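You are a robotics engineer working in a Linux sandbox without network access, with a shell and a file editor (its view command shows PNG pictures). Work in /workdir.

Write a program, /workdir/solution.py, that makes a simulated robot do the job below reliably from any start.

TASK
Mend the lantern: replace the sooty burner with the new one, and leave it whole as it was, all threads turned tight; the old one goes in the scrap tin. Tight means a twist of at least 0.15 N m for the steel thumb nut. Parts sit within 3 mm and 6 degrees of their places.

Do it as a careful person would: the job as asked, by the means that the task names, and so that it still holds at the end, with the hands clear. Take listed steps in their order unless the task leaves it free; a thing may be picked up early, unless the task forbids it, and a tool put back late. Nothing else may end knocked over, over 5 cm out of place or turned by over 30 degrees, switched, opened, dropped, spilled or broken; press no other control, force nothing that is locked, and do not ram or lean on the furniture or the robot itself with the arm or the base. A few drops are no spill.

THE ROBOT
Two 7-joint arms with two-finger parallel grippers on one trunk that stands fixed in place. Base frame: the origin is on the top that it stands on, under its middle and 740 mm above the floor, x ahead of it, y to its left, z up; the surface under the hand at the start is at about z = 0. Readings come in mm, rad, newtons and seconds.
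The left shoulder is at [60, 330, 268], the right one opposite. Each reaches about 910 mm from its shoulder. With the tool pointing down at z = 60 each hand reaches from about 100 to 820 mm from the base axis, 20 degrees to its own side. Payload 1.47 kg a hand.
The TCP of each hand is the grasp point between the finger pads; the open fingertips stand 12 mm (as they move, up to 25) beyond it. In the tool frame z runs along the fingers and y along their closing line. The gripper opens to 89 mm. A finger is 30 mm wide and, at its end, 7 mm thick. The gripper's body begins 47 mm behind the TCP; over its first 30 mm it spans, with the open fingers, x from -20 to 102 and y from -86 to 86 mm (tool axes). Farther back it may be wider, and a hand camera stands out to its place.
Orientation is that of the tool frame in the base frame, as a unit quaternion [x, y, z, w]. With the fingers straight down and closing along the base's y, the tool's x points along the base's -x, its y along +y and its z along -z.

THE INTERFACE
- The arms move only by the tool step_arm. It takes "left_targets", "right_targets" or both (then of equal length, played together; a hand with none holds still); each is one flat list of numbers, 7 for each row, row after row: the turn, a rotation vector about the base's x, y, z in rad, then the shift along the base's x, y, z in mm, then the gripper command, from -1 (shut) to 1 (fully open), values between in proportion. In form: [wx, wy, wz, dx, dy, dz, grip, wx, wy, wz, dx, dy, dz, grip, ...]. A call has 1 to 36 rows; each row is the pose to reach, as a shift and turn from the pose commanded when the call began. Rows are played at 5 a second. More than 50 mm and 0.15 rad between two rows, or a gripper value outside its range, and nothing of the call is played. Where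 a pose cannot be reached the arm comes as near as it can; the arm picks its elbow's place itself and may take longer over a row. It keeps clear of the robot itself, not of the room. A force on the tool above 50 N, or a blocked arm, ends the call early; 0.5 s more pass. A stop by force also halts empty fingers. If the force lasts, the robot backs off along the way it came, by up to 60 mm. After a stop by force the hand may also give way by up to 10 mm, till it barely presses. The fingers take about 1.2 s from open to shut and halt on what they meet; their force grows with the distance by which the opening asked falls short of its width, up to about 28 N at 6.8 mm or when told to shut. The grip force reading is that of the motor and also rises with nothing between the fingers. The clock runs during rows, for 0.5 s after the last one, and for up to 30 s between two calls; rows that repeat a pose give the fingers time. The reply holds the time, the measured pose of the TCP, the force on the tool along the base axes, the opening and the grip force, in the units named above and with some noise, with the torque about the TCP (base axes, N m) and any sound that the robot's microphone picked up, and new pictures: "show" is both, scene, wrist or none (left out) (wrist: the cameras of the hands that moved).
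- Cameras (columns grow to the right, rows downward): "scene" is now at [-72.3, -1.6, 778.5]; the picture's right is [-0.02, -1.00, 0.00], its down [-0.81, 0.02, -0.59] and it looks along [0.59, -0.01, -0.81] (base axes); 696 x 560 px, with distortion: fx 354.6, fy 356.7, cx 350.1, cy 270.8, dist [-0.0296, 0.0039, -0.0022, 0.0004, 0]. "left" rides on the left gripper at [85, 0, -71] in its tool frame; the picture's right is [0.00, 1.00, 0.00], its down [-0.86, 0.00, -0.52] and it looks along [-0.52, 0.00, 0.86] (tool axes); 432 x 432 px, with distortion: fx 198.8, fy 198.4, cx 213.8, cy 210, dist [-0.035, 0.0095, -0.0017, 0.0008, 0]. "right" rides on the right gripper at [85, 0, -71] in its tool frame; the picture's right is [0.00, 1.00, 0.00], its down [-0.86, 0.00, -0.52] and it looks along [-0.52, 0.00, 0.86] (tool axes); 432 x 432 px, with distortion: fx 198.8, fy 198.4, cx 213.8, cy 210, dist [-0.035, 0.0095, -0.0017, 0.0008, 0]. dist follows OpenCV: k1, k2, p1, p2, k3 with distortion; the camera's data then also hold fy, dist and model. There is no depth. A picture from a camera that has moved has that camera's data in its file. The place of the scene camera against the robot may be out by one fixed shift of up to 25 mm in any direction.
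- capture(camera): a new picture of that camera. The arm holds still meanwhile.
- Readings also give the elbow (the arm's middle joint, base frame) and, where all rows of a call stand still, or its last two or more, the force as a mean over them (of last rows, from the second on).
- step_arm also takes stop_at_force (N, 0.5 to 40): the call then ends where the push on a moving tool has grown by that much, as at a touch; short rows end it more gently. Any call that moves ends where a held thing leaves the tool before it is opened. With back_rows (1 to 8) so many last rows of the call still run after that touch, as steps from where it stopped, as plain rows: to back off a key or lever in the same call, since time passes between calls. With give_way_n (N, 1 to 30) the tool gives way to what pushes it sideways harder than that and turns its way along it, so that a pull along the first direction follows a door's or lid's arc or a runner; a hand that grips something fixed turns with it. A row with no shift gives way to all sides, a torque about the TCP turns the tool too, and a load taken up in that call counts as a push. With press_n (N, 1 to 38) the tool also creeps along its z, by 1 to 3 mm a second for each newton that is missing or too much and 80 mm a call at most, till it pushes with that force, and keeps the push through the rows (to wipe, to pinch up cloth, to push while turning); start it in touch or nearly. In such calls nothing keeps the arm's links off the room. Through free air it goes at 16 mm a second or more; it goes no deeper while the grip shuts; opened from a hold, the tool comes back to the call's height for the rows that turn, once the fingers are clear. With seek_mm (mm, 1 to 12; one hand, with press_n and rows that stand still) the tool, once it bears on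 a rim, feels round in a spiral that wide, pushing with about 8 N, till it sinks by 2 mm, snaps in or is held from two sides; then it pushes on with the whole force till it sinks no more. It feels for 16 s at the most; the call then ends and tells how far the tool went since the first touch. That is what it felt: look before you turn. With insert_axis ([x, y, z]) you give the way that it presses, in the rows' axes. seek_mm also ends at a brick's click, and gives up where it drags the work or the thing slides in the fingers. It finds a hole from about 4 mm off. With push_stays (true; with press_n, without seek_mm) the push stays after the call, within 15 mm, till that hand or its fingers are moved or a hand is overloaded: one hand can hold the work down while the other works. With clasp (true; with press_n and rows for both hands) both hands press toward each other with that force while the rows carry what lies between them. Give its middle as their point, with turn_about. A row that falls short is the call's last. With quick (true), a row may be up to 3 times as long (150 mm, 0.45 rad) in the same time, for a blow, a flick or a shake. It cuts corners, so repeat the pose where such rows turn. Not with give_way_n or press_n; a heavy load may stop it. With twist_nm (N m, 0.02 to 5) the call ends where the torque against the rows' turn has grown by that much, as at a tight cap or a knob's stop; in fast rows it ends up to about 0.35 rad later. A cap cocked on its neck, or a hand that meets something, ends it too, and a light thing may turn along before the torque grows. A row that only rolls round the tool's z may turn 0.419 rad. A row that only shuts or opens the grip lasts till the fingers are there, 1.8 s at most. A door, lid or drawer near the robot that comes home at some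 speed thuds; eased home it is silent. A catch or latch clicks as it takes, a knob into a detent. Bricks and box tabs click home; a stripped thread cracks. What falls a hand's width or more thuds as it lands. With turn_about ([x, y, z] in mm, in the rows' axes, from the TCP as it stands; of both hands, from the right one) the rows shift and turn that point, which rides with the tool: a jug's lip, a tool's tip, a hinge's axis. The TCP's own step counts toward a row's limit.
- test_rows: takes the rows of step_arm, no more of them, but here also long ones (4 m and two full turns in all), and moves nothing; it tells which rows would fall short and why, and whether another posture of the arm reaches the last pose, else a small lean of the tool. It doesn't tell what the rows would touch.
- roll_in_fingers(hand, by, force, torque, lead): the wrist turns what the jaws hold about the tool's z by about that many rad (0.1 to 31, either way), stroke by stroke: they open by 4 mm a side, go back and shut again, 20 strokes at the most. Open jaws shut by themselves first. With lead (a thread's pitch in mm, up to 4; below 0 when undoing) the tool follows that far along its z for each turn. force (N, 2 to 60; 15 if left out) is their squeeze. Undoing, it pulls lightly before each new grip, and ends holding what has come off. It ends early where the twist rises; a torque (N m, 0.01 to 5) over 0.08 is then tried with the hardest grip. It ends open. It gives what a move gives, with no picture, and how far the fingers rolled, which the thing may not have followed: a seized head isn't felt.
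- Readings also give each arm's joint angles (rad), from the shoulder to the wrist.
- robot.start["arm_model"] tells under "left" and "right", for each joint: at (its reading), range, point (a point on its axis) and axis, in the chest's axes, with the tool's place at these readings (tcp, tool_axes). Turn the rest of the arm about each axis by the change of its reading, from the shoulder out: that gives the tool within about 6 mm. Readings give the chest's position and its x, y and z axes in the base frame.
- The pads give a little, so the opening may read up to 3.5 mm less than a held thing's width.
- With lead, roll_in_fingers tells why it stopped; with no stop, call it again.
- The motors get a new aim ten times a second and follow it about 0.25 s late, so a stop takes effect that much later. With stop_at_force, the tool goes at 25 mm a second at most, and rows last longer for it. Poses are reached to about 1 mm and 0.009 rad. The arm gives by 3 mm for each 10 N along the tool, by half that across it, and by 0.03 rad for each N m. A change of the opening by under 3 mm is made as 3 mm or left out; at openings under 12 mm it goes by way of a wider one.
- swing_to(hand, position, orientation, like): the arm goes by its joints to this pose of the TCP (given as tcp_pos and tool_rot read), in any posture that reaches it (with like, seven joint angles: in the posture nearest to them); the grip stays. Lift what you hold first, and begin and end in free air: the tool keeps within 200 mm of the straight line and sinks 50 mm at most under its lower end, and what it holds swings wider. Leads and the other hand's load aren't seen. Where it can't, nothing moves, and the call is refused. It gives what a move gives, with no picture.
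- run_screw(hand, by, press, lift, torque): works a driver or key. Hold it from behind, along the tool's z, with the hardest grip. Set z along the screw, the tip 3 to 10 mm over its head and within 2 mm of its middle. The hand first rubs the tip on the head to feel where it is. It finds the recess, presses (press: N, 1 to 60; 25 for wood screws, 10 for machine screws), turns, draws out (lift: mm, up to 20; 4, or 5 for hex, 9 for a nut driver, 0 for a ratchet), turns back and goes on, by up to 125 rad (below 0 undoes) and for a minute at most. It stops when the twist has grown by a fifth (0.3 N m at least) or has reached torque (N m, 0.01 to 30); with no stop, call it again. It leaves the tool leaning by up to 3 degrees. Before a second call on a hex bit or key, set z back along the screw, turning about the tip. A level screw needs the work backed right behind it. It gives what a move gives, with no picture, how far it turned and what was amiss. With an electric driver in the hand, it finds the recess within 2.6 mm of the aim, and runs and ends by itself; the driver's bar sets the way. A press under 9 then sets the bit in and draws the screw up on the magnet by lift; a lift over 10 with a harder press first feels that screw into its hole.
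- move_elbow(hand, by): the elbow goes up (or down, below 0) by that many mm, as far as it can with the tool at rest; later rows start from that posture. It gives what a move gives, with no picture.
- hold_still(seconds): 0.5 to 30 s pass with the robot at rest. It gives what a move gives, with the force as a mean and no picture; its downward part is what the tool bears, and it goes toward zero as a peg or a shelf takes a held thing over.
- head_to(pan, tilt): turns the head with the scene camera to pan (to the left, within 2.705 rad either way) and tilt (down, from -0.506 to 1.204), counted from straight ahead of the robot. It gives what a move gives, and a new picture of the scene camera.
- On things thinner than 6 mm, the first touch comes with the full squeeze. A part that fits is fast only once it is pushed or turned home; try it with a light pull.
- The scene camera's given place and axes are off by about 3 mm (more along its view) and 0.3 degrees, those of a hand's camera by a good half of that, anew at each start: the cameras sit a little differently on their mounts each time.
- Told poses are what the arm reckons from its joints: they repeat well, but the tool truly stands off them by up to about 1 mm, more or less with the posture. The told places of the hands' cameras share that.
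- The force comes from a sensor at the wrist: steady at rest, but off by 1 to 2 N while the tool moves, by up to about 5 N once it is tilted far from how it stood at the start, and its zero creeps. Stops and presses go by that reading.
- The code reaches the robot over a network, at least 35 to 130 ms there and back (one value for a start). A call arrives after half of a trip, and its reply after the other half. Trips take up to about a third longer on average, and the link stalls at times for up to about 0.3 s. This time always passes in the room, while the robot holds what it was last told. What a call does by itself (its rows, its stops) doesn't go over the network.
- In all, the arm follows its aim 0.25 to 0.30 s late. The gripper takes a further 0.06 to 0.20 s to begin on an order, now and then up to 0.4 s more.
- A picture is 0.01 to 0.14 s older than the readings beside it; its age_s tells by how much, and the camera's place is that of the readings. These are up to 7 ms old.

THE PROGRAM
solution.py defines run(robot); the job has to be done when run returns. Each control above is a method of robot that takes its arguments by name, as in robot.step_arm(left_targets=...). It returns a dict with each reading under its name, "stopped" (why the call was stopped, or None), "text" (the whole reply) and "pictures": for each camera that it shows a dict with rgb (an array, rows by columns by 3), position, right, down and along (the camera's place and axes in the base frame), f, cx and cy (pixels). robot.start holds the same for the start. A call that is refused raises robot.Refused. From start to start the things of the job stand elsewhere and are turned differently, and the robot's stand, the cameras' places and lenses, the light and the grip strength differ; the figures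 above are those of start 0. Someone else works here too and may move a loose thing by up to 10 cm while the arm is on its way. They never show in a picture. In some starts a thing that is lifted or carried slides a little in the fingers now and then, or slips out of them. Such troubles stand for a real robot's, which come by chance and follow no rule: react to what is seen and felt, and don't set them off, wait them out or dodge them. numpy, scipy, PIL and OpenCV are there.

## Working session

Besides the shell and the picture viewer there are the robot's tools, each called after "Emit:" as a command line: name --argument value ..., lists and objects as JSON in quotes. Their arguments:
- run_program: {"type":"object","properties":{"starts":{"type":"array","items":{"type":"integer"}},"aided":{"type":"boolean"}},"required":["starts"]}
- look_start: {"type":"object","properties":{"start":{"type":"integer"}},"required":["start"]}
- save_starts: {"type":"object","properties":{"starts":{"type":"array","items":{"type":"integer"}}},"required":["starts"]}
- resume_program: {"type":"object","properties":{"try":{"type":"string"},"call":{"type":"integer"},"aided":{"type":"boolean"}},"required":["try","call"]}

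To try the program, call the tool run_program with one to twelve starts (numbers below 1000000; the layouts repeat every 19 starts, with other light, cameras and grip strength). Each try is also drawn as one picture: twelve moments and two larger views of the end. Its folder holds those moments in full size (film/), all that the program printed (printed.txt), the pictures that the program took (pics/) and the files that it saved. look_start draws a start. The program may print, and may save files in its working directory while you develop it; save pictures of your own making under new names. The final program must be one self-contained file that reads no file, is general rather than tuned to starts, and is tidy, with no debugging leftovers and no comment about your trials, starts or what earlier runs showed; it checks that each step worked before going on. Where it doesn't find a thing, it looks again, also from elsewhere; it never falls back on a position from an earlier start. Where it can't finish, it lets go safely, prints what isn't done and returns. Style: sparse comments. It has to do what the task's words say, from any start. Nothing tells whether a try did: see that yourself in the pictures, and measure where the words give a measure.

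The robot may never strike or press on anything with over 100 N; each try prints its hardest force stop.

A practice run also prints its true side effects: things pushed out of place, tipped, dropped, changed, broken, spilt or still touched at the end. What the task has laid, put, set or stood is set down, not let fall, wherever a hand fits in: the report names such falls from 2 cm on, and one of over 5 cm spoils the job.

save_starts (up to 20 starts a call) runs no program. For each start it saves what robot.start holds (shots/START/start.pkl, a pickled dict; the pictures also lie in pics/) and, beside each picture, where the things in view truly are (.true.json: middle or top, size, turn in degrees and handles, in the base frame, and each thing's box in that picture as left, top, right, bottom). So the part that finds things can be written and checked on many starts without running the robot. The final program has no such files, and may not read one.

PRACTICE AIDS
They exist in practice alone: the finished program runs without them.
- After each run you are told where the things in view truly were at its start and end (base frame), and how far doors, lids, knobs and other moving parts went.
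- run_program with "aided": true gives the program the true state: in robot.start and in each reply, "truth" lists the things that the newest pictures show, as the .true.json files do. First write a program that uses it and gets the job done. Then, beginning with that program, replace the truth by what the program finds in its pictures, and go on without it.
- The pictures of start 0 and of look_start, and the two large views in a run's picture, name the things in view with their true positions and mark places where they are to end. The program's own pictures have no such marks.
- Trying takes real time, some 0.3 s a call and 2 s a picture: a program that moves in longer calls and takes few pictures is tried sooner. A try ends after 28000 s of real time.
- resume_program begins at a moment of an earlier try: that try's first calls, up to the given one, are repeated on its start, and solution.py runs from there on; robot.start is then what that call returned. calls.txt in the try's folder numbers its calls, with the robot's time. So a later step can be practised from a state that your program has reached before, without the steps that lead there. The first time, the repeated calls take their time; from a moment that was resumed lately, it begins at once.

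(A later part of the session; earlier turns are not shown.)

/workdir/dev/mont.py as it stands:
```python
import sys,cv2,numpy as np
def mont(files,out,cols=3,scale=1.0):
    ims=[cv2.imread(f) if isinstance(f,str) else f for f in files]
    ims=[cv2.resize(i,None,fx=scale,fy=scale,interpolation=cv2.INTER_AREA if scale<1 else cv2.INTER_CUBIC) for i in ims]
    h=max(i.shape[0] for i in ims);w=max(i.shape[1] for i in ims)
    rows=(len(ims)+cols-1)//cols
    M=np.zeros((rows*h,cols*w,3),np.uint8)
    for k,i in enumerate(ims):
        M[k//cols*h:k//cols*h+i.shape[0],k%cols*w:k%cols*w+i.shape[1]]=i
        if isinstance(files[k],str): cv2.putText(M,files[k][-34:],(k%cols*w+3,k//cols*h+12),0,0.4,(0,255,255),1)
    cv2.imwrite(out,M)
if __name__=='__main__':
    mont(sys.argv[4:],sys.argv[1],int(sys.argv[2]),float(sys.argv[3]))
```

View /workdir/dev/a.png

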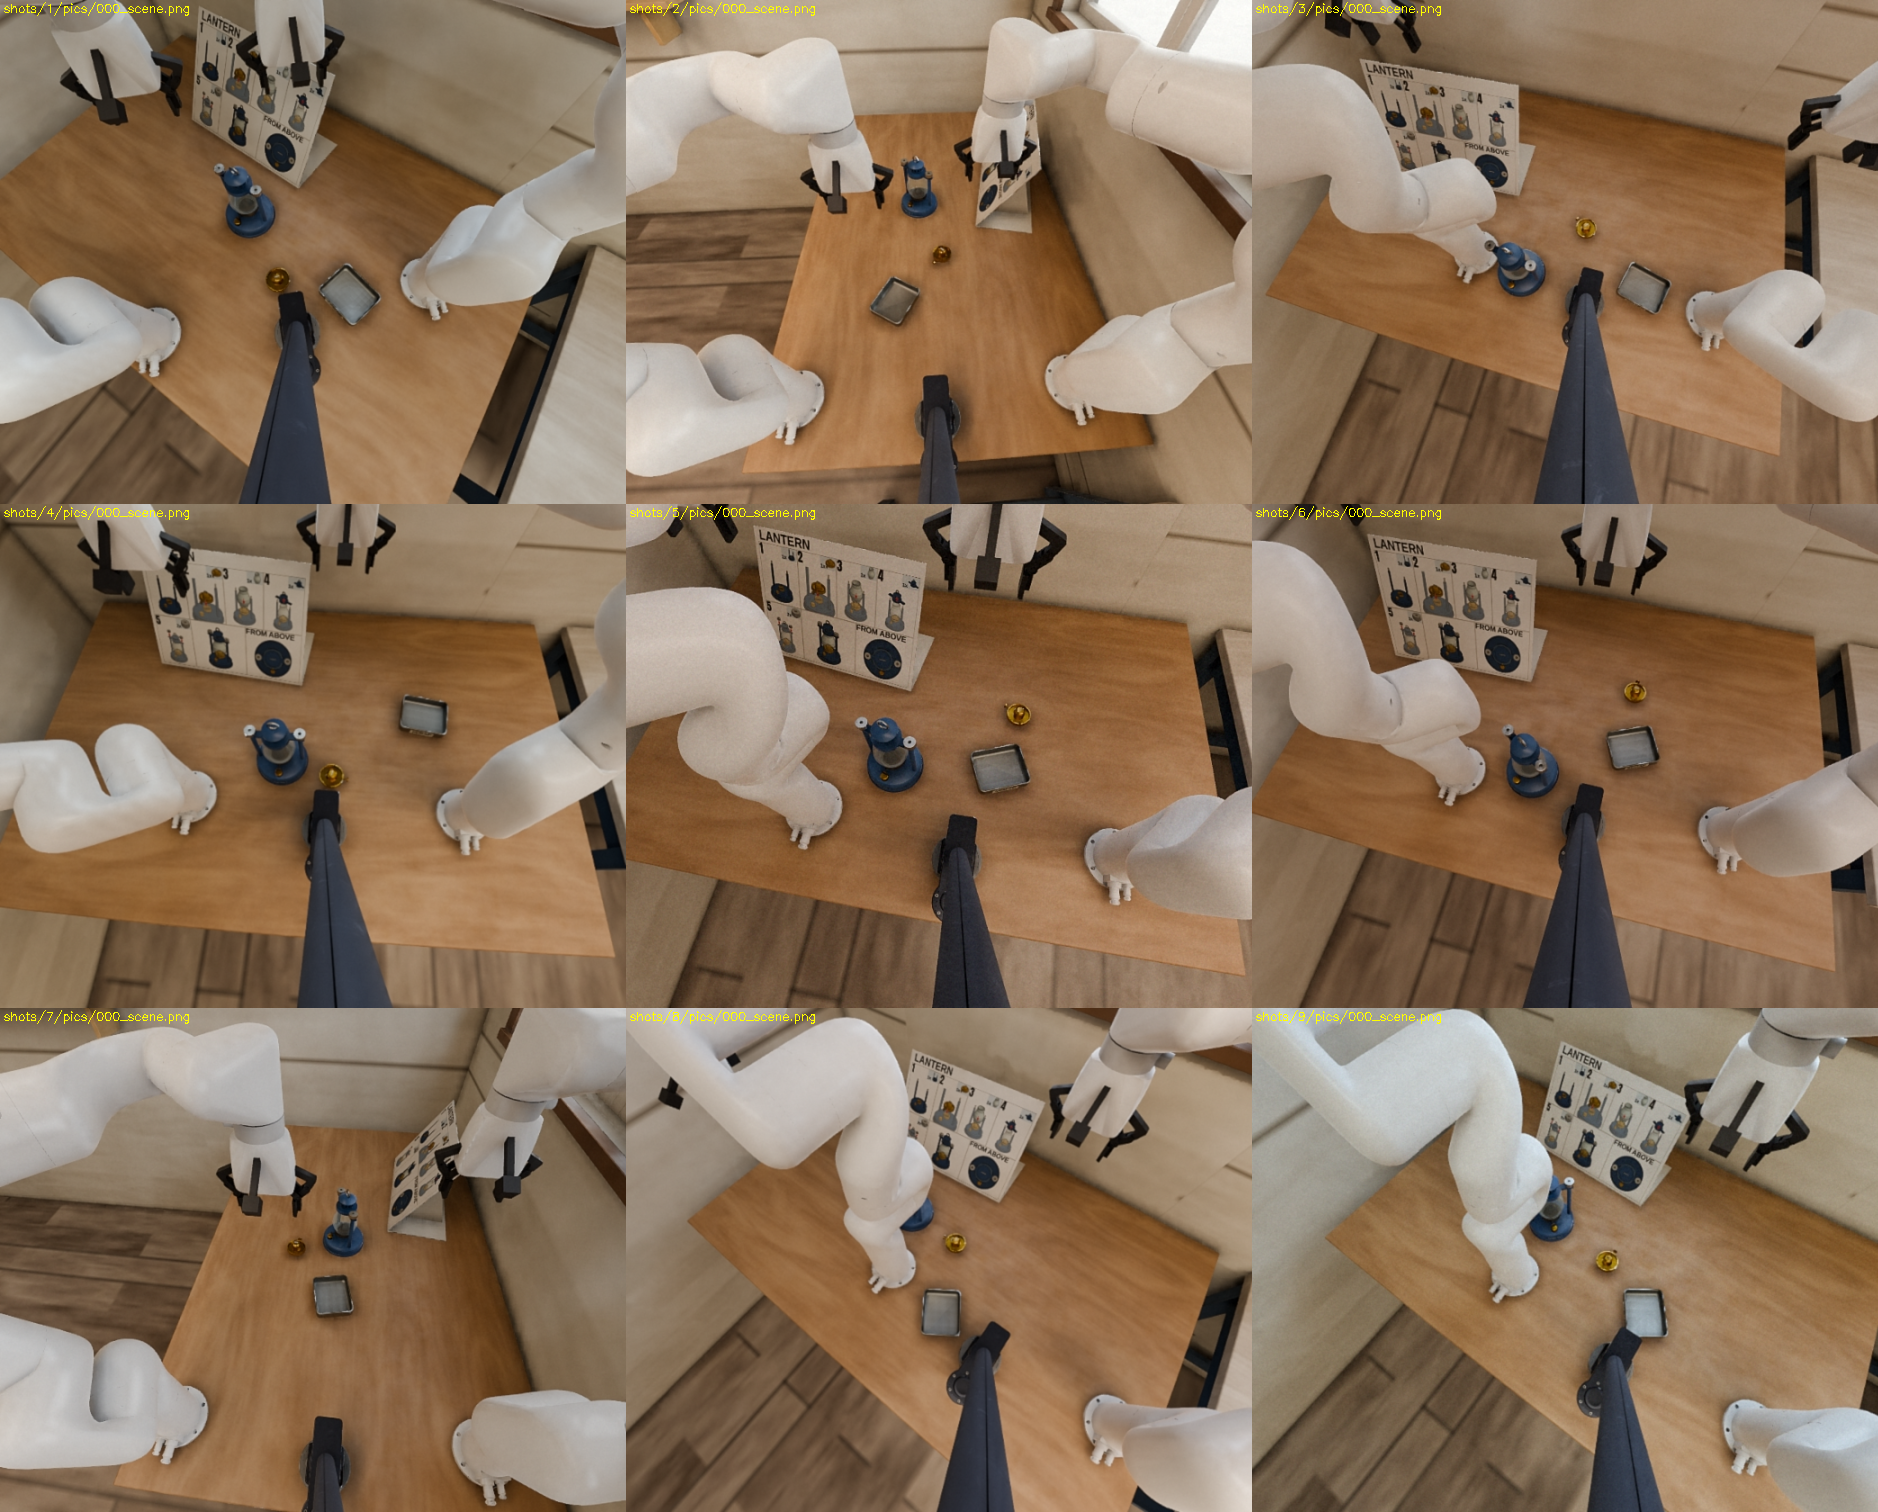

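View /workdir/dev/b.png

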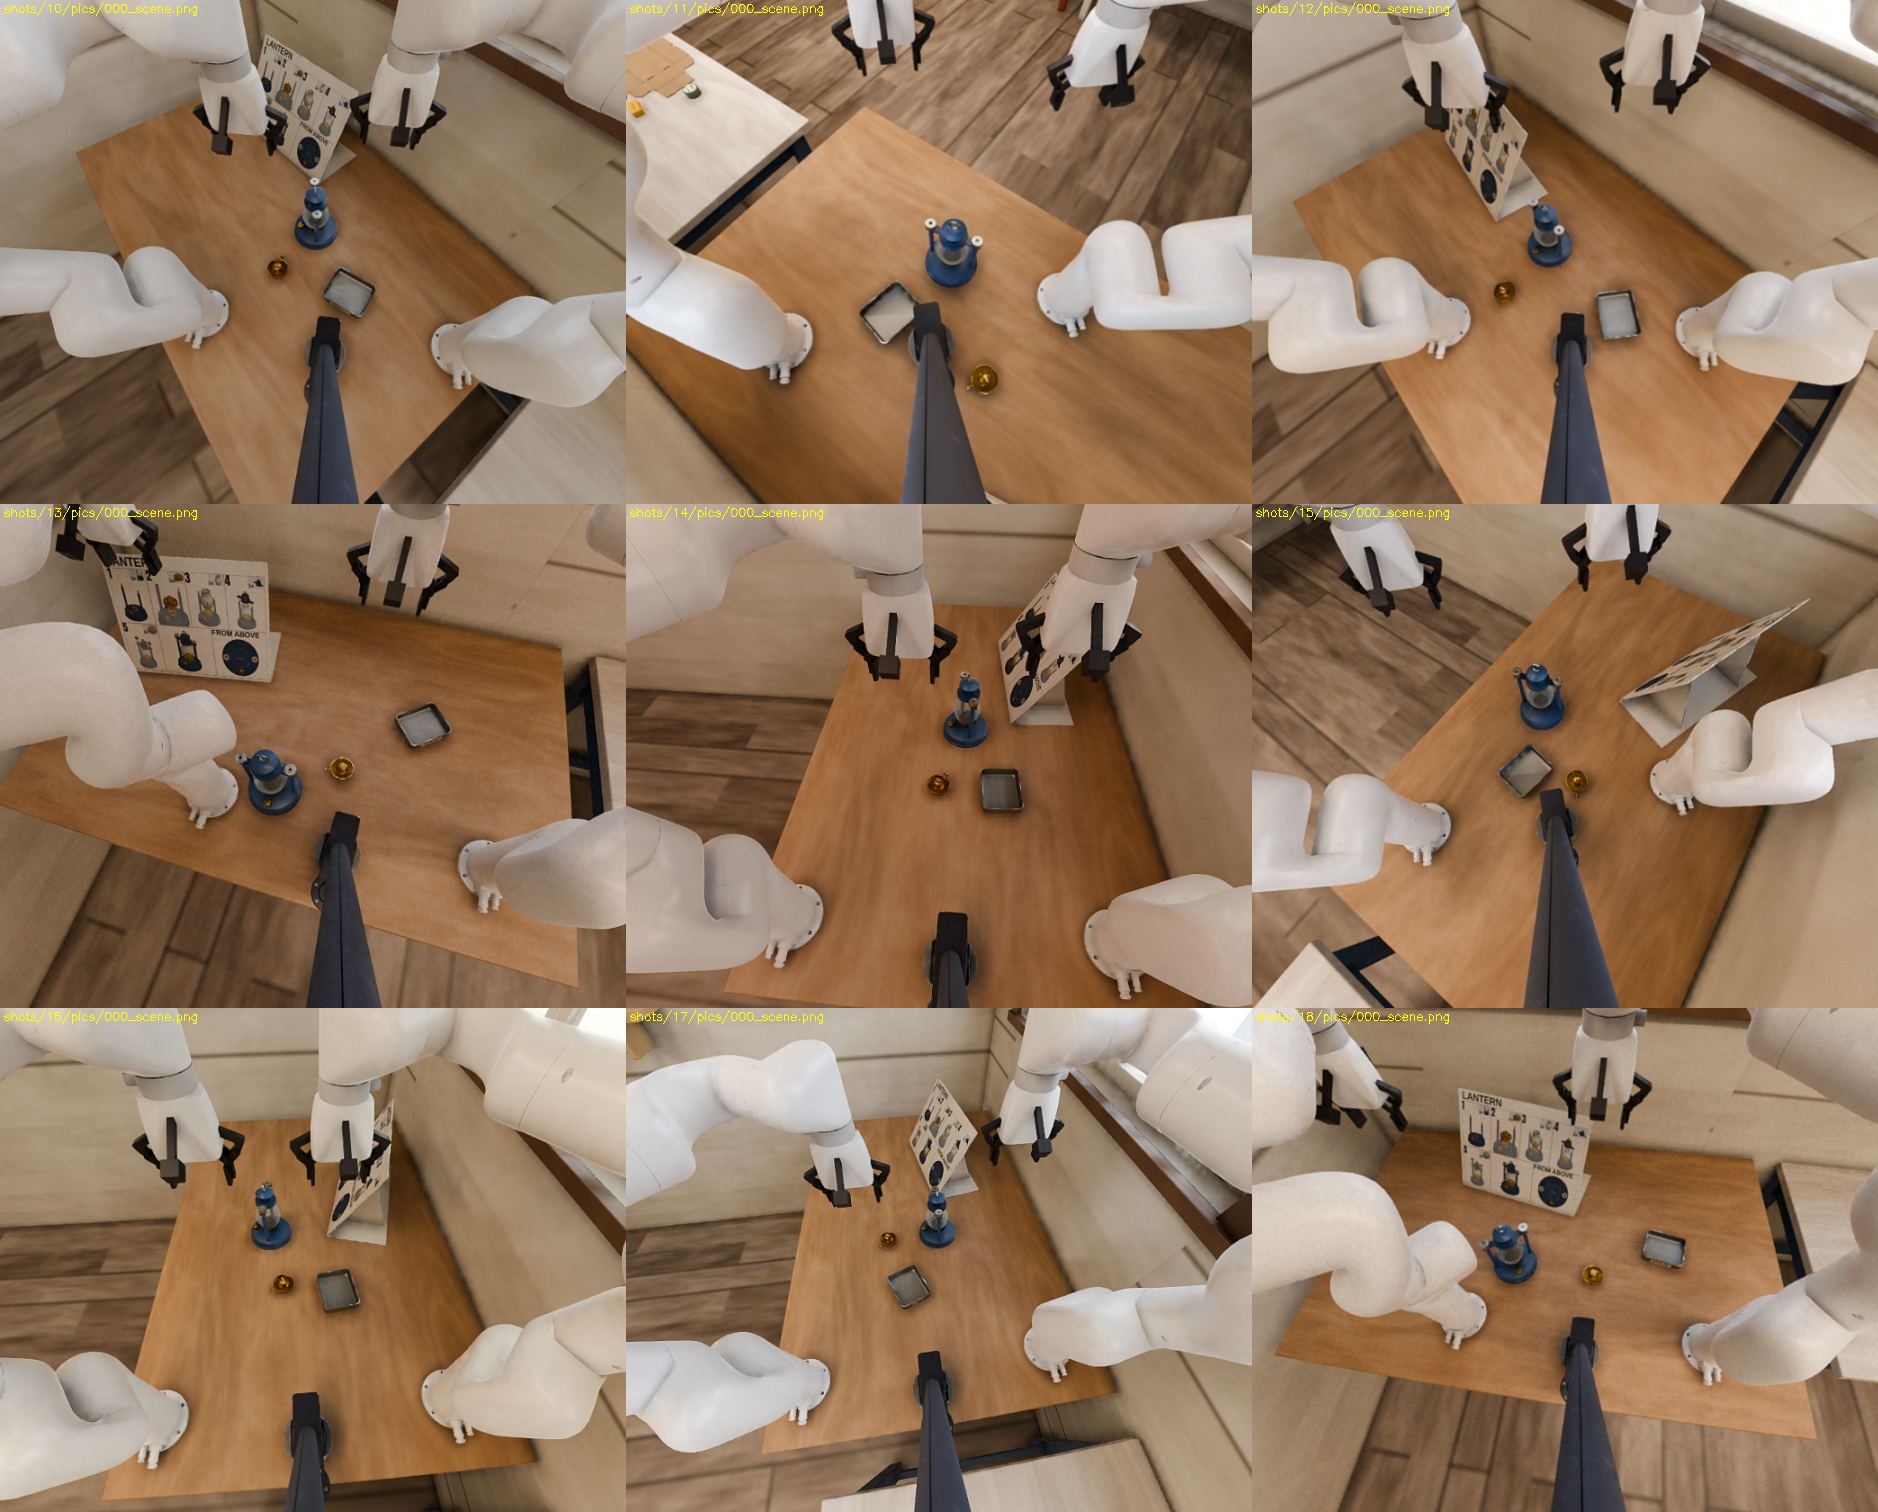

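```bash
cd /workdir; cat > dev/base.py <<'E'
import numpy as np, cv2, pickle, time, os
from scipy.spatial.transform import Rotation as Rot

CAM_POS=np.array([85.,0,-71]); 
CAM_R=np.array([[0,1,0],[-0.856,0,-0.517],[-0.517,0,0.856]]).T  # columns right, down, along in tool

def down(yaw):
    # yaw: direction of the tool's x in the base frame
    c,s=np.cos(yaw),np.sin(yaw)
    return np.array([[c,s,0],[s,-c,0],[0,0,-1.]])

def look_pose(cam, target, up=None):
    cam=np.array(cam,float); a=np.array(target,float)-cam; a/=np.linalg.norm(a)
    d=-np.array(up,float); d-=a*(d@a); d/=np.linalg.norm(d)
    r=np.cross(d,a)
    Rc=np.array([r,d,a]).T
    R=Rc@CAM_R.T
    R=Rot.from_matrix(R).as_matrix()
    return cam-R@CAM_POS,R

class Bot:
    def __init__(s,robot):
        s.r=robot; s.last=robot.start; s.n=0
        s.p={h:np.array(s.last[h+'_tcp_pos'],float) for h in ('left','right')}
        s.R={h:Rot.from_quat(s.last[h+'_tool_rot']).as_matrix() for h in ('left','right')}
        s.g={h:1.0 for h in ('left','right')}
        s.shots=[]
    def meas(s,h):
        return np.array(s.last[h+'_tcp_pos'],float),Rot.from_quat(s.last[h+'_tool_rot']).as_matrix()
    def sync(s,h):
        s.p[h],s.R[h]=s.meas(h)
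    def show(s,h,tag=''):
        l=s.last
        R=s.meas(h)[1]
        print(f"[{tag}] t={l['t']} p={l[h+'_tcp_pos']} yaw={np.degrees(np.arctan2(R[1,0],R[0,0])):.1f} F={l[h+'_contact_force']} T={l[h+'_torque']} w={l[h+'_gripper_width']} gf={l[h+'_gripper_force']} q={l[h+'_joint angles']} stop={l['stopped']}")
    def extra(s):
        for ln in s.last['text'].split('\n'):
            if not ln.startswith(('left_','right_','chest','head pan','t:')): print('   >>',ln)
    def move(s,h,p=None,R=None,g=None,v=45.,w=0.14,hold=0,**kw):
        p=s.p[h] if p is None else np.array(p,float); R=s.R[h] if R is None else R
        if g is not None: s.g[h]=g
        while True:
            d=p-s.p[h]; rv=Rot.from_matrix(R@s.R[h].T).as_rotvec()
            n=max(1,int(np.ceil(np.linalg.norm(d)/v)),int(np.ceil(np.linalg.norm(rv)/w)))
            m=min(n,36-hold)
            fr=[(i+1)/n for i in range(m)]
            fr+=[fr[-1]]*hold
            rows=[x for f in fr for x in [*(rv*f),*(d*f),s.g[h]]]
            s.last=s.r.step_arm(**{h+'_targets':[float(x) for x in rows]},**kw)
            if s.last['stopped']:
                s.sync(h); break
            s.p[h]=s.p[h]+d*fr[-1]; s.R[h]=Rot.from_rotvec(rv*fr[-1]).as_matrix()@s.R[h]
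            if m==n: break
        return s.last
    def swing(s,h,p,R,like=None):
        kw={} if like is None else {'like':[float(x) for x in like]}
        s.last=s.r.swing_to(hand=h,position=[float(x) for x in p],orientation=[float(x) for x in Rot.from_matrix(R).as_quat()],**kw)
        s.p[h]=np.array(p,float); s.R[h]=R
    def snap(s,cam,tag):
        r=s.r.capture(camera=cam)
        pic=dict(r['pictures'][cam]); pic['tag']=tag; pic['truth']=r.get('truth'); pic['read']={k:v for k,v in r.items() if k not in('pictures','truth','text')}
        s.shots.append(pic)
        return r
    def dump(s):
        pickle.dump(s.shots,open('shots.pkl','wb'))
def gcmd(w): return float(np.clip(w/89*2-1,-1,1))
E
cat > dev/e1.py <<'E'
def run(robot):
    b=Bot(robot)
    print(os.getcwd(), os.listdir('.'))
    print([a for a in dir(robot) if not a.startswith('_')])
    print(robot.start.get('truth'))
    L=np.array([647,75,0.])
    h='left'
    try:
        for i,(cam,tg,up) in enumerate([
            (L+[-100,0,330],L+[0,0,160],(-1,0,0)),
            (L+[-40,0,330],L+[0,0,160],(-1,0,0)),
            (L+[0,0,330],L+[0,0,160],(-1,0,0)),
            (L+[-190,0,260],L+[0,0,160],(-1,0,-1)),
            ]):
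            p,R=look_pose(cam,tg,up)
            if i==3: b.move(h,[p[0],p[1],330],R)
            b.move(h,p,R,hold=2); b.show(h,i); b.extra()
            r=b.snap(h,str(i))
        print(r.keys()); print(r['text'])
    finally:
        b.dump()
E
cat dev/base.py dev/e1.py > solution.py
```

```text
(no output)
```

Emit:
run_program --starts '[0]' --aided true

```text
start 0: the program ran to its end; ended at 9 s after 9 calls; force stops 0; side effects: none; picture: runs/002_start0/film.png
truly, at the start (base frame, mm): lantern base middle [647.0, 75.0, 84.0], turned -151.0 degrees; new burner middle [400.0, -20.0, 21.0], turned 110.0 degrees; lantern globe middle [647.0, 75.0, 100.0], turned -151.0 degrees; lantern hood middle [647.0, 75.0, 178.0], turned -151.0 degrees; steel thumb nut middle [693.0, 100.0, 163.0], turned -151.0 degrees; steel thumb nut middle [602.0, 50.0, 163.0], turned -151.0 degrees; sooty burner middle [644.0, 80.0, 57.0], turned -151.0 degrees; lan scrap top [268.0, 45.0, 4.0], turned -172.0 degrees; scrap tin middle [268.0, 45.0, 14.0], turned -172.0 degrees
truly, at the end (base frame, mm): lantern base middle [647.0, 75.0, 84.0], turned -151.0 degrees; new burner middle [400.0, -20.0, 21.0], turned 110.0 degrees; lantern globe middle [647.0, 75.0, 100.0], turned -151.0 degrees; lantern hood middle [647.0, 75.0, 178.0], turned -151.0 degrees; steel thumb nut middle [693.0, 100.0, 163.0], turned -151.0 degrees; steel thumb nut middle [602.0, 50.0, 163.0], turned -151.0 degrees; sooty burner middle [644.0, 80.0, 57.0], turned -151.0 degrees; lan scrap top [268.0, 45.0, 4.0], turned -172.0 degrees; scrap tin middle [268.0, 45.0, 14.0], turned -172.0 degrees; lantern leaflet middle [764.0, -274.0, 133.0], turned -161.0 degrees
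Refused', 'start']
[{'name': 'lantern base', 'centre': [647.0, 75.0, 84.0], 'size': [132.0, 132.0, 167.0], 'yaw': -151.0, 'tilt': 0, 'foot_top_z': [0.0, 167.0]}, {'name': 'new burner', 'centre': [400.0, -20.0, 21.0], 'size': [58.0, 70.0, 42.0], 'yaw': 110.0, 'tilt': 0, 'foot_top_z': [0.0, 42.0]}, {'name': 'lantern globe', 'centre': [647.0, 75.0, 100.0], 'size': [76.0, 76.0, 100.0], 'yaw': -151.0, 'tilt': 0, 'foot_top_z': [50.0, 150.0]}, {'name': 'lantern hood', 'centre': [647.0, 75.0, 178.0], 'size': [124.0, 61.0, 68.0], 'yaw': -151.0, 'tilt': 0, 'foot_top_z': [144.0, 212.0]}, {'name': 'steel thumb nut', 'centre': [693.0, 100.0, 163.0], 'size': [24.0, 24.0, 15.0], 'yaw': -151.0, 'tilt': 0, 'foot_top_z': [156.0, 171.0]}, {'name': 'steel thumb nut', 'centre': [602.0, 50.0, 163.0], 'size': [24.0, 24.0, 15.0], 'yaw': -151.0, 'tilt': 0, 'foot_top_z': [156.0, 171.0]}, {'name': 'sooty burner', 'centre': [644.0, 80.0, 57.0], 'size': [58.0, 70.0, 42.0], 'yaw': -151.0, 'tilt': 0, 'foot_top_z': [36.0, 78.0]}, {'name': 'lan scrap', 'top': [268.0, 45.0, 4.0], 'size': [114.0, 94.0], 'yaw': -172.0}, {'name': 'scrap tin', 'centre': [268.0, 45.0, 14.0], 'size': [120.0, 100.0, 28.0], 'yaw': -172.0, 'tilt': 0, 'foot_top_z': [0.0, 28.0]}]
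[0] t=2.8 p=[631.4, 74.8, 257.4] yaw=179.8 F=[0.1, 0.5, -0.3] T=[-0.07, 0.02, 0.0] w=88.8 gf=0.1 q=[0.855, 0.668, -0.716, 1.157, 0.422, 1.471, -2.939] stop=None
   >> left joints allow a turn about the tool's z of: [0.175, -6.283]
[1] t=4.0 p=[649.5, 74.4, 247.5] yaw=179.6 F=[-0.8, -0.5, 0.5] T=[0.06, -0.09, -0.01] w=88.8 gf=0.0 q=[0.483, 1.068, -0.567, 0.358, 0.552, 1.92, -2.841] stop=None
   >> left hand out of reach, approached as far as the arm can: row 2 (row 2: the arm is stretched; short by 6.0 mm and 0.052 rad)
   >> left joints allow a turn about the tool's z of: [0.175, -5.934]
[2] t=5.1 p=[649.3, 75.0, 246.7] yaw=179.9 F=[-0.2, 0.9, -0.3] T=[-0.12, -0.01, 0.02] w=88.8 gf=0.0 q=[0.482, 1.07, -0.567, 0.356, 0.553, 1.922, -2.84] stop=None
   >> left hand out of reach, approached as far as the arm can: row 1 (row 1: the arm is stretched; short by 10.0 mm and 0.122 rad)
   >> left joints allow a turn about the tool's z of: [0.175, -5.934]
[3] t=9.2 p=[532.1, 75.7, 263.8] yaw=-179.9 F=[-0.6, 0.1, 1.1] T=[0.02, 0.09, -0.01] w=88.8 gf=0.1 q=[1.246, -0.162, -0.642, 2.335, -1.445, 0.545, -1.398] stop=None
   >> left joints allow a turn about the tool's z of: [1.571, -4.363]
dict_keys(['stopped', 'text', 'taken', 'truth', 'pictures'])
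taken
```

```bash
cd /workdir; ls -R runs/002_start0; head -3 runs/002_start0/printed.txt | cut -c1-600; cat runs/002_start0/calls.txt | cut -c1-200; python3 dev/mont.py dev/a.png 2 2 $(ls runs/002_start0/pics/*left.png | tail -4)
```

```text
runs/002_start0:
calls.txt
film
film.png
pics
printed.txt
shots.pkl
solution.py

runs/002_start0/film:
00_0s.png
01_0s.png
02_0s.png
03_5s.png
04_5s.png
05_5s.png
06_5s.png
07_5s.png
08_5s.png
09_9s.png
10_9s.png
11_9s.png

runs/002_start0/pics:
000_left.json
000_left.png
000_right.json
000_right.png
000_scene.json
000_scene.png
002_left.json
002_left.png
004_left.json
004_left.png
007_left.json
007_left.png
010_left.json
010_left.png
/workdir/runs/002_start0 ['.link', 'solution.py', 'printed.txt', 'pics']
['Refused', 'start']
[{'name': 'lantern base', 'centre': [647.0, 75.0, 84.0], 'size': [132.0, 132.0, 167.0], 'yaw': -151.0, 'tilt': 0, 'foot_top_z': [0.0, 167.0]}, {'name': 'new burner', 'centre': [400.0, -20.0, 21.0], 'size': [58.0, 70.0, 42.0], 'yaw': 110.0, 'tilt': 0, 'foot_top_z': [0.0, 42.0]}, {'name': 'lantern globe', 'centre': [647.0, 75.0, 100.0], 'size': [76.0, 76.0, 100.0], 'yaw': -151.0, 'tilt': 0, 'foot_top_z': [50.0, 150.0]}, {'name': 'lantern hood', 'centre': [647.0, 75.0, 178.0], 'size': [124.0, 61.0, 68.0], 'yaw': -151.0, 'tilt': 0, 'foot_top_z': [144.0, 212.0]}, {'name': 'steel thumb nut', 'centre
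1 2.8 s step_arm
2 2.9 s capture
3 4.0 s step_arm
4 4.1 s capture
5 5.1 s step_arm
6 5.2 s capture
7 7.7 s step_arm
8 9.2 s step_arm
9 9.2 s capture
```

View /workdir/dev/a.png

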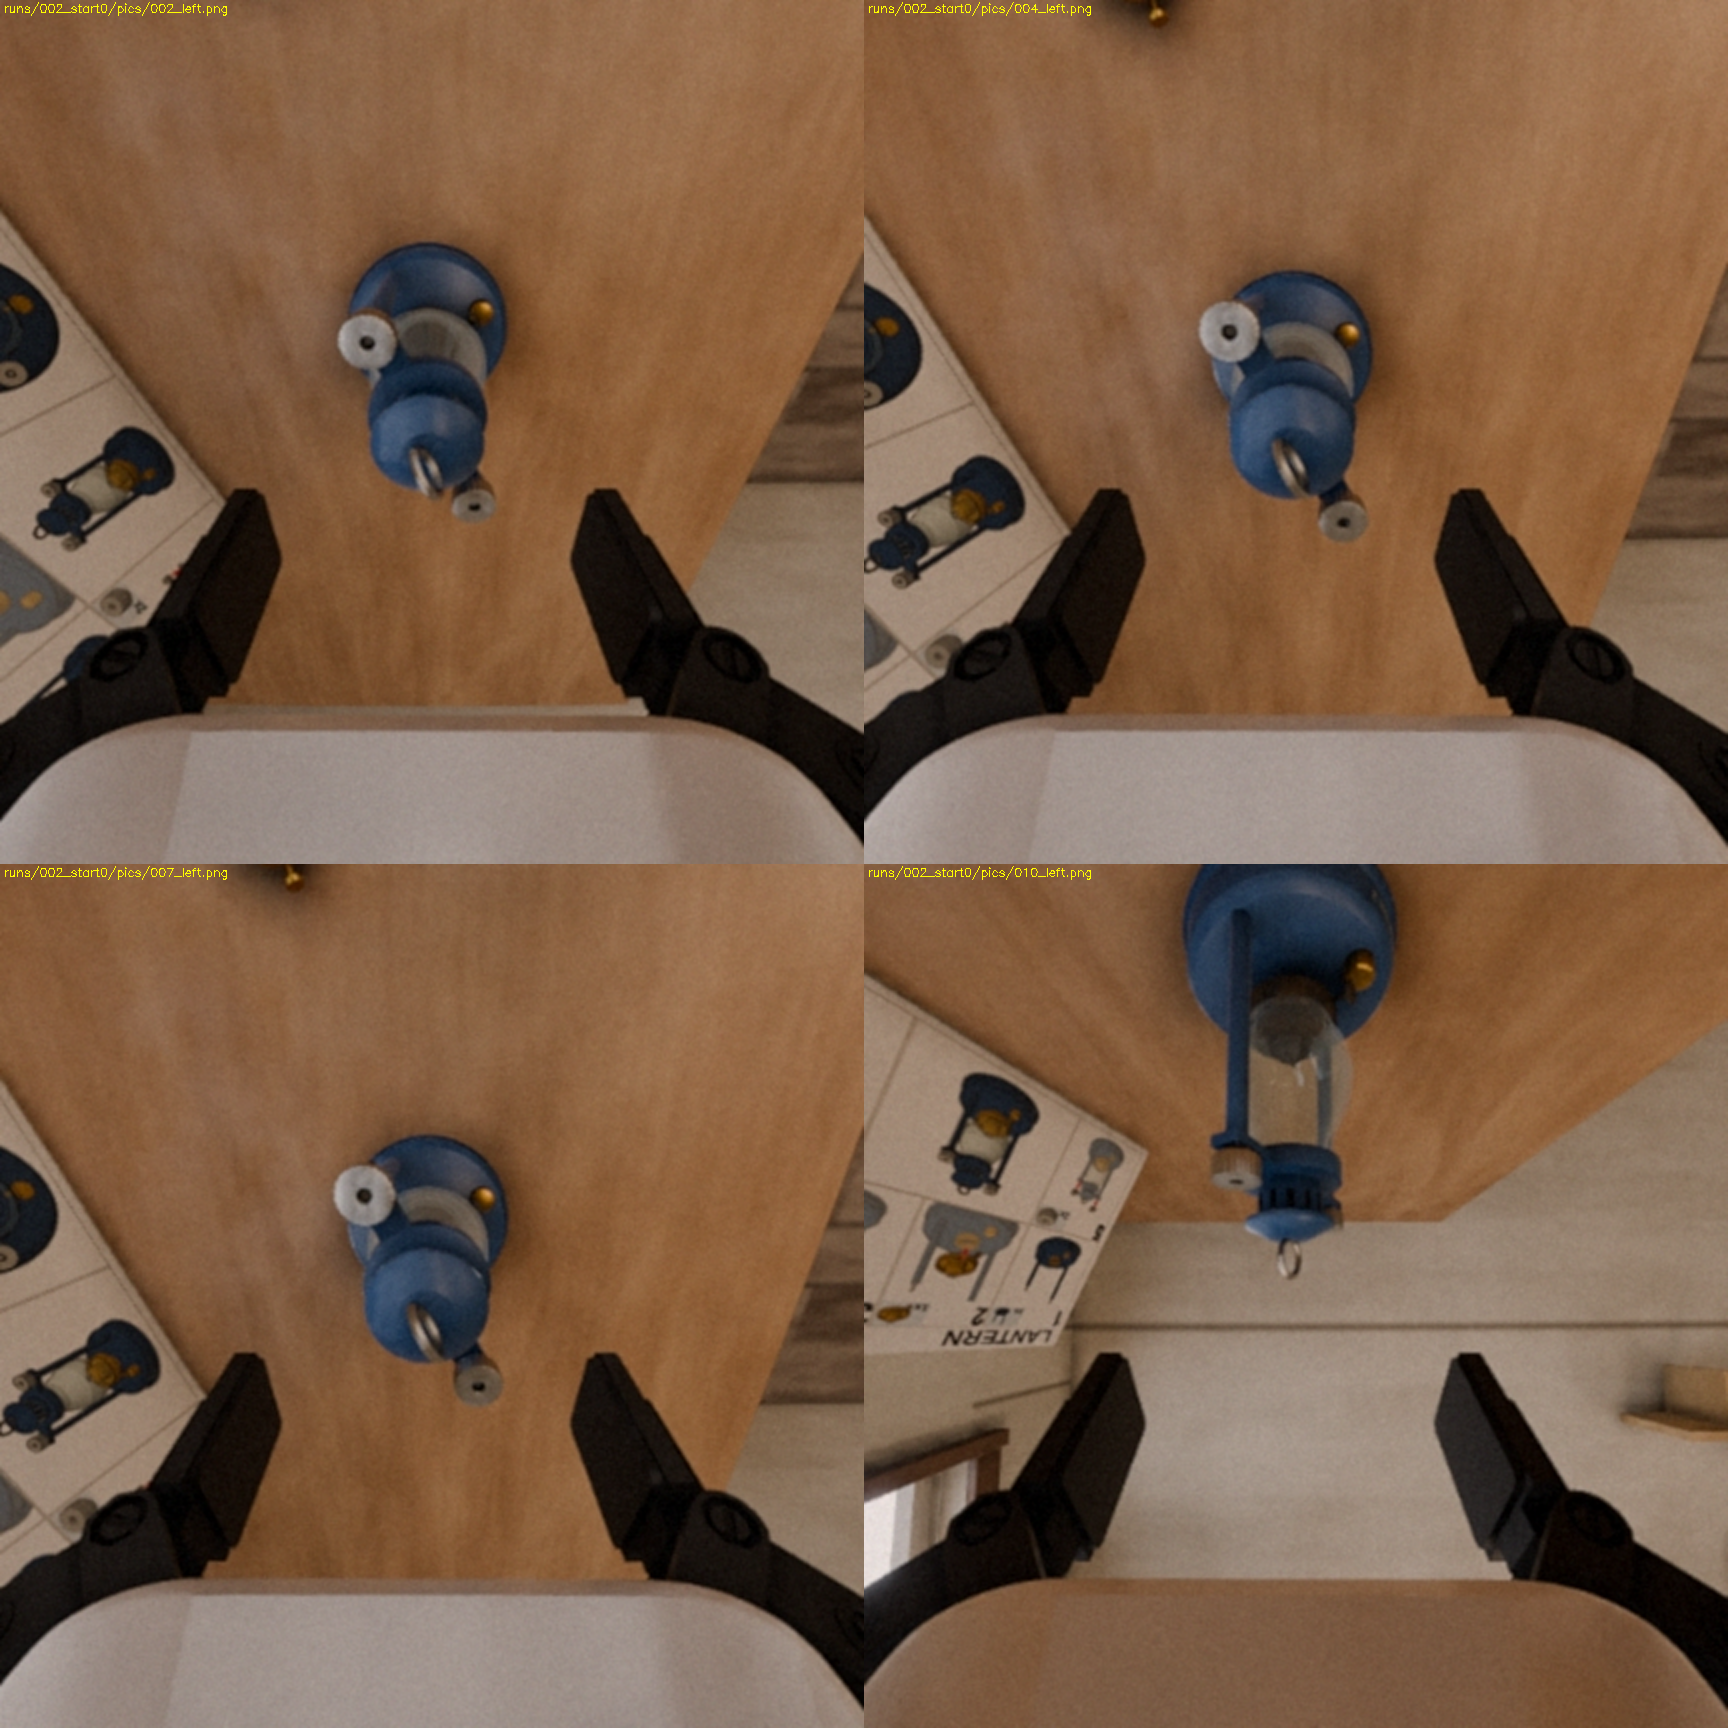

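View /workdir/runs/002_start0/film.png

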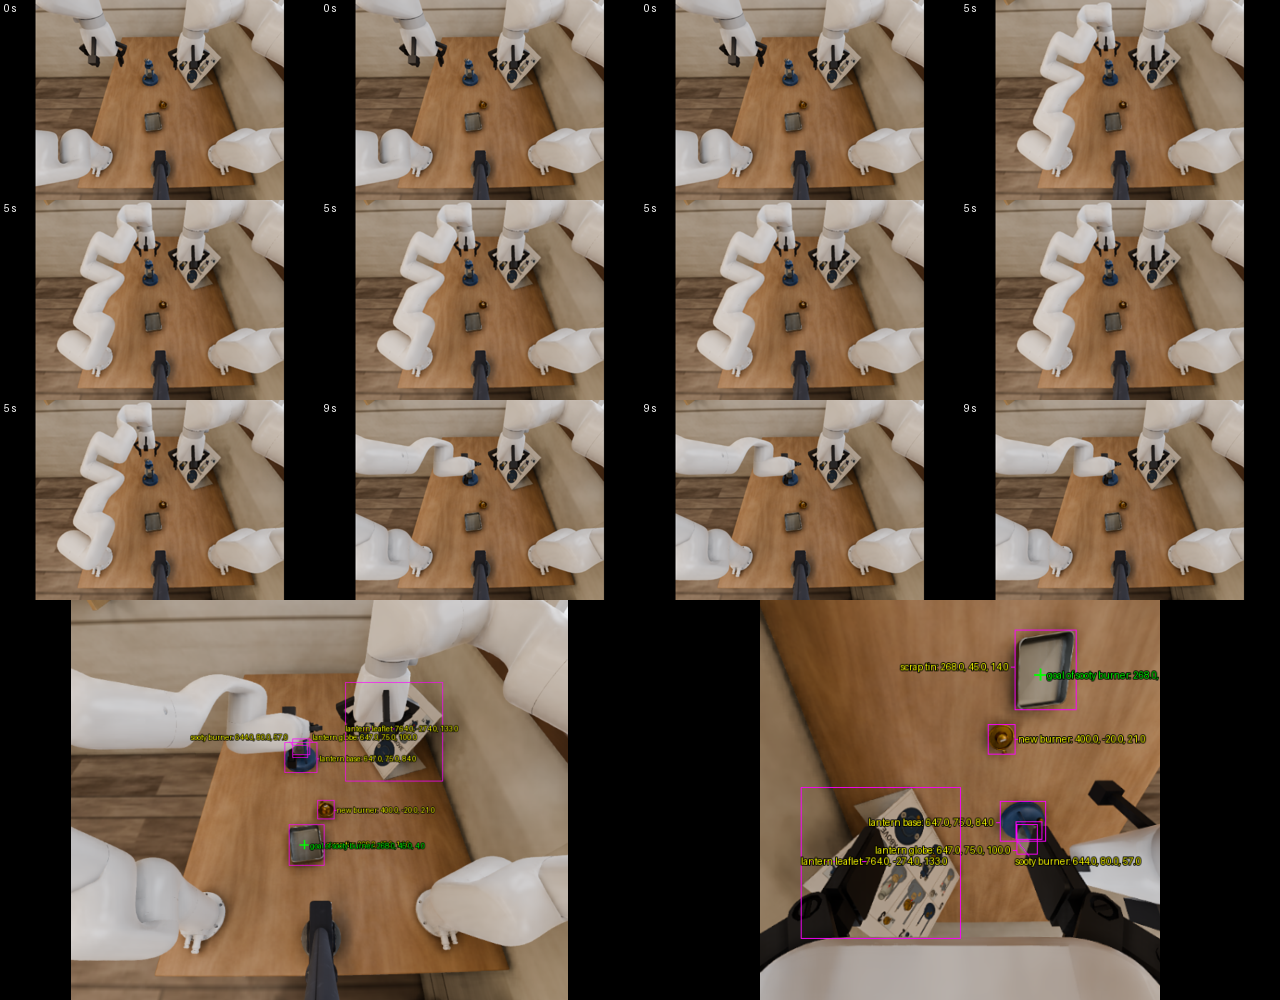

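```bash
cd /workdir; cat > dev/e2.py <<'E'
def run(robot):
    b=Bot(robot)
    L=np.array([330,72,0.])
    h='left'
    a=np.radians(-138+90+180); n=np.array([np.cos(a),np.sin(a),0]); u=np.array([-n[1],n[0],0])
    C=np.array([608,4,133.])
    print(n)
    a=np.radians(-134-90); m=np.array([np.cos(a),np.sin(a),0])
    try:
        b.move('right',[300,-400,400])
        for i,(cam,tg,up,via) in enumerate([
            (C+n*230+u*-100+[0,0,190],C+u*-100+[0,0,60],(0,0,-1),420),
            (C+n*190+u*100+[0,0,190],C+u*100+[0,0,60],(0,0,-1),0),
            (L+m*200+[0,0,200],L+[0,0,140],(0,0,-1),380),
            (L+m*160+[0,0,160],L+[0,0,160],(0,0,-1),0),
            (L+m*160+[0,0,100],L+[0,0,100],(0,0,-1),0),
            (L+m*170+[0,0,60],L+[0,0,60],(0,0,-1),0),
            ]):
            p,R=look_pose(cam,tg,up)
            if via: b.move(h,[p[0],p[1],via],R)
            b.move(h,p,R,hold=2); b.show(h,i); b.extra()
            r=b.snap(h,str(i))
    finally:
        b.dump()
E
cat dev/base.py dev/e2.py > solution.py
```

```text
(no output)
```

Emit:
run_program --starts '[1]' --aided true

```text
start 1: the program ran to its end; ended at 16 s after 15 calls; force stops 0; side effects: none; picture: runs/003_start1/film.png
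truly, at the start (base frame, mm): lantern base middle [330.0, 72.0, 84.0], turned -134.0 degrees; new burner middle [128.0, 25.0, 21.0], turned -80.0 degrees; lantern globe middle [330.0, 72.0, 100.0], turned -134.0 degrees; lantern hood middle [330.0, 72.0, 178.0], turned -134.0 degrees; steel thumb nut middle [366.0, 110.0, 163.0], turned -134.0 degrees; steel thumb nut middle [294.0, 35.0, 163.0], turned -134.0 degrees; sooty burner middle [325.0, 77.0, 57.0], turned -134.0 degrees; lan scrap top [66.0, -136.0, 4.0], turned -148.0 degrees; lantern leaflet middle [608.0, 4.0, 133.0], turned -138.0 degrees
truly, at the end (base frame, mm): lantern base middle [330.0, 72.0, 84.0], turned -134.0 degrees; new burner middle [128.0, 25.0, 21.0], turned -80.0 degrees; lantern globe middle [330.0, 72.0, 100.0], turned -134.0 degrees; lantern hood middle [330.0, 72.0, 178.0], turned -134.0 degrees; steel thumb nut middle [366.0, 110.0, 163.0], turned -134.0 degrees; steel thumb nut middle [294.0, 35.0, 163.0], turned -134.0 degrees; sooty burner middle [325.0, 77.0, 57.0], turned -134.0 degrees; lan scrap top [66.0, -136.0, 4.0], turned -148.0 degrees; lantern leaflet middle [608.0, 4.0, 133.0], turned -138.0 degrees; scrap tin middle [66.0, -136.0, 14.0], turned -148.0 degrees
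[-0.66913061  0.74314483  0.        ]
[0] t=6.9 p=[601.0, 160.5, 302.4] yaw=131.9 F=[0.5, -0.3, -0.6] T=[0.02, -0.01, -0.03] w=88.9 gf=0.0 q=[2.117, -1.271, -1.204, 1.902, -1.229, 1.292, -2.997] stop=None
   >> left joints allow a turn about the tool's z of: [0.0, -6.283]
[1] t=9.1 p=[477.7, -1.5, 293.7] yaw=132.1 F=[0.2, -0.3, -0.5] T=[0.02, -0.03, -0.01] w=88.9 gf=0.1 q=[2.384, -1.079, -1.208, 2.026, -1.196, 1.279, -2.569] stop=None
   >> left joints allow a turn about the tool's z of: [0.524, -6.283]
[2] t=12.6 p=[265.3, 133.2, 214.8] yaw=136.0 F=[0.7, -0.6, -0.9] T=[0.01, -0.07, -0.02] w=88.9 gf=0.0 q=[1.606, -2.025, -0.88, 3.164, -1.405, 1.487, -2.384] stop=None
   >> left hand out of reach, approached as far as the arm can: row 4 (row 4: joint 2, 4 at its end (1 is at the shoulder); short by 10.0 mm and 0.0 rad)
   >> left joints allow a turn about the tool's z of: [0.698, -5.411]
[3] t=13.6 p=[267.9, 132.0, 215.6] yaw=135.9 F=[0.5, -0.4, -1.2] T=[-0.05, -0.15, -0.03] w=88.9 gf=0.1 q=[1.618, -2.007, -0.88, 3.156, -1.415, 1.48, -2.375] stop=None
   >> left hand out of reach, approached as far as the arm can: row 1 (row 1: joint 2, 4 at its end (1 is at the shoulder); short by 10.0 mm and 0.087 rad)
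   >> left joints allow a turn about the tool's z of: [0.698, -5.411]
[4] t=14.6 p=[268.5, 130.8, 213.5] yaw=135.8 F=[0.4, -0.5, -1.0] T=[-0.01, -0.12, -0.01] w=88.9 gf=0.1 q=[1.62, -2.018, -0.902, 3.163, -1.443, 1.487, -2.374] stop=None
   >> left hand out of reach, approached as far as the arm can: row 1 (row 1: joint 2, 4 at its end (1 is at the shoulder); short by 28.0 mm and 0.0 rad)
   >> left joints allow a turn about the tool's z of: [0.698, -5.411]
[5] t=15.7 p=[268.5, 130.7, 212.2] yaw=136.1 F=[0.4, -0.6, -1.0] T=[0.01, -0.11, -0.01] w=88.9 gf=0.0 q=[1.62, -2.012, -0.909, 3.159, -1.442, 1.487, -2.372] stop=None
   >> left hand out of reach, approached as far as the arm can: row 1 (row 1: joint 2, 4 at its end (1 is at the shoulder); short by 40.0 mm and 0.0 rad)
   >> left joints allow a turn about the tool's z of: [0.698, -5.411]
```

```bash
cd /workdir; python3 - <<'E'
import pickle,cv2,sys
sys.path.insert(0,'dev')
from mont import mont
S=pickle.load(open('runs/003_start1/shots.pkl','rb'))
mont([s['rgb'][:360][::-1,::-1,::-1].copy() for s in S[:4]],'dev/a.png',2,1.6)
E
```

```text
(no output)
```

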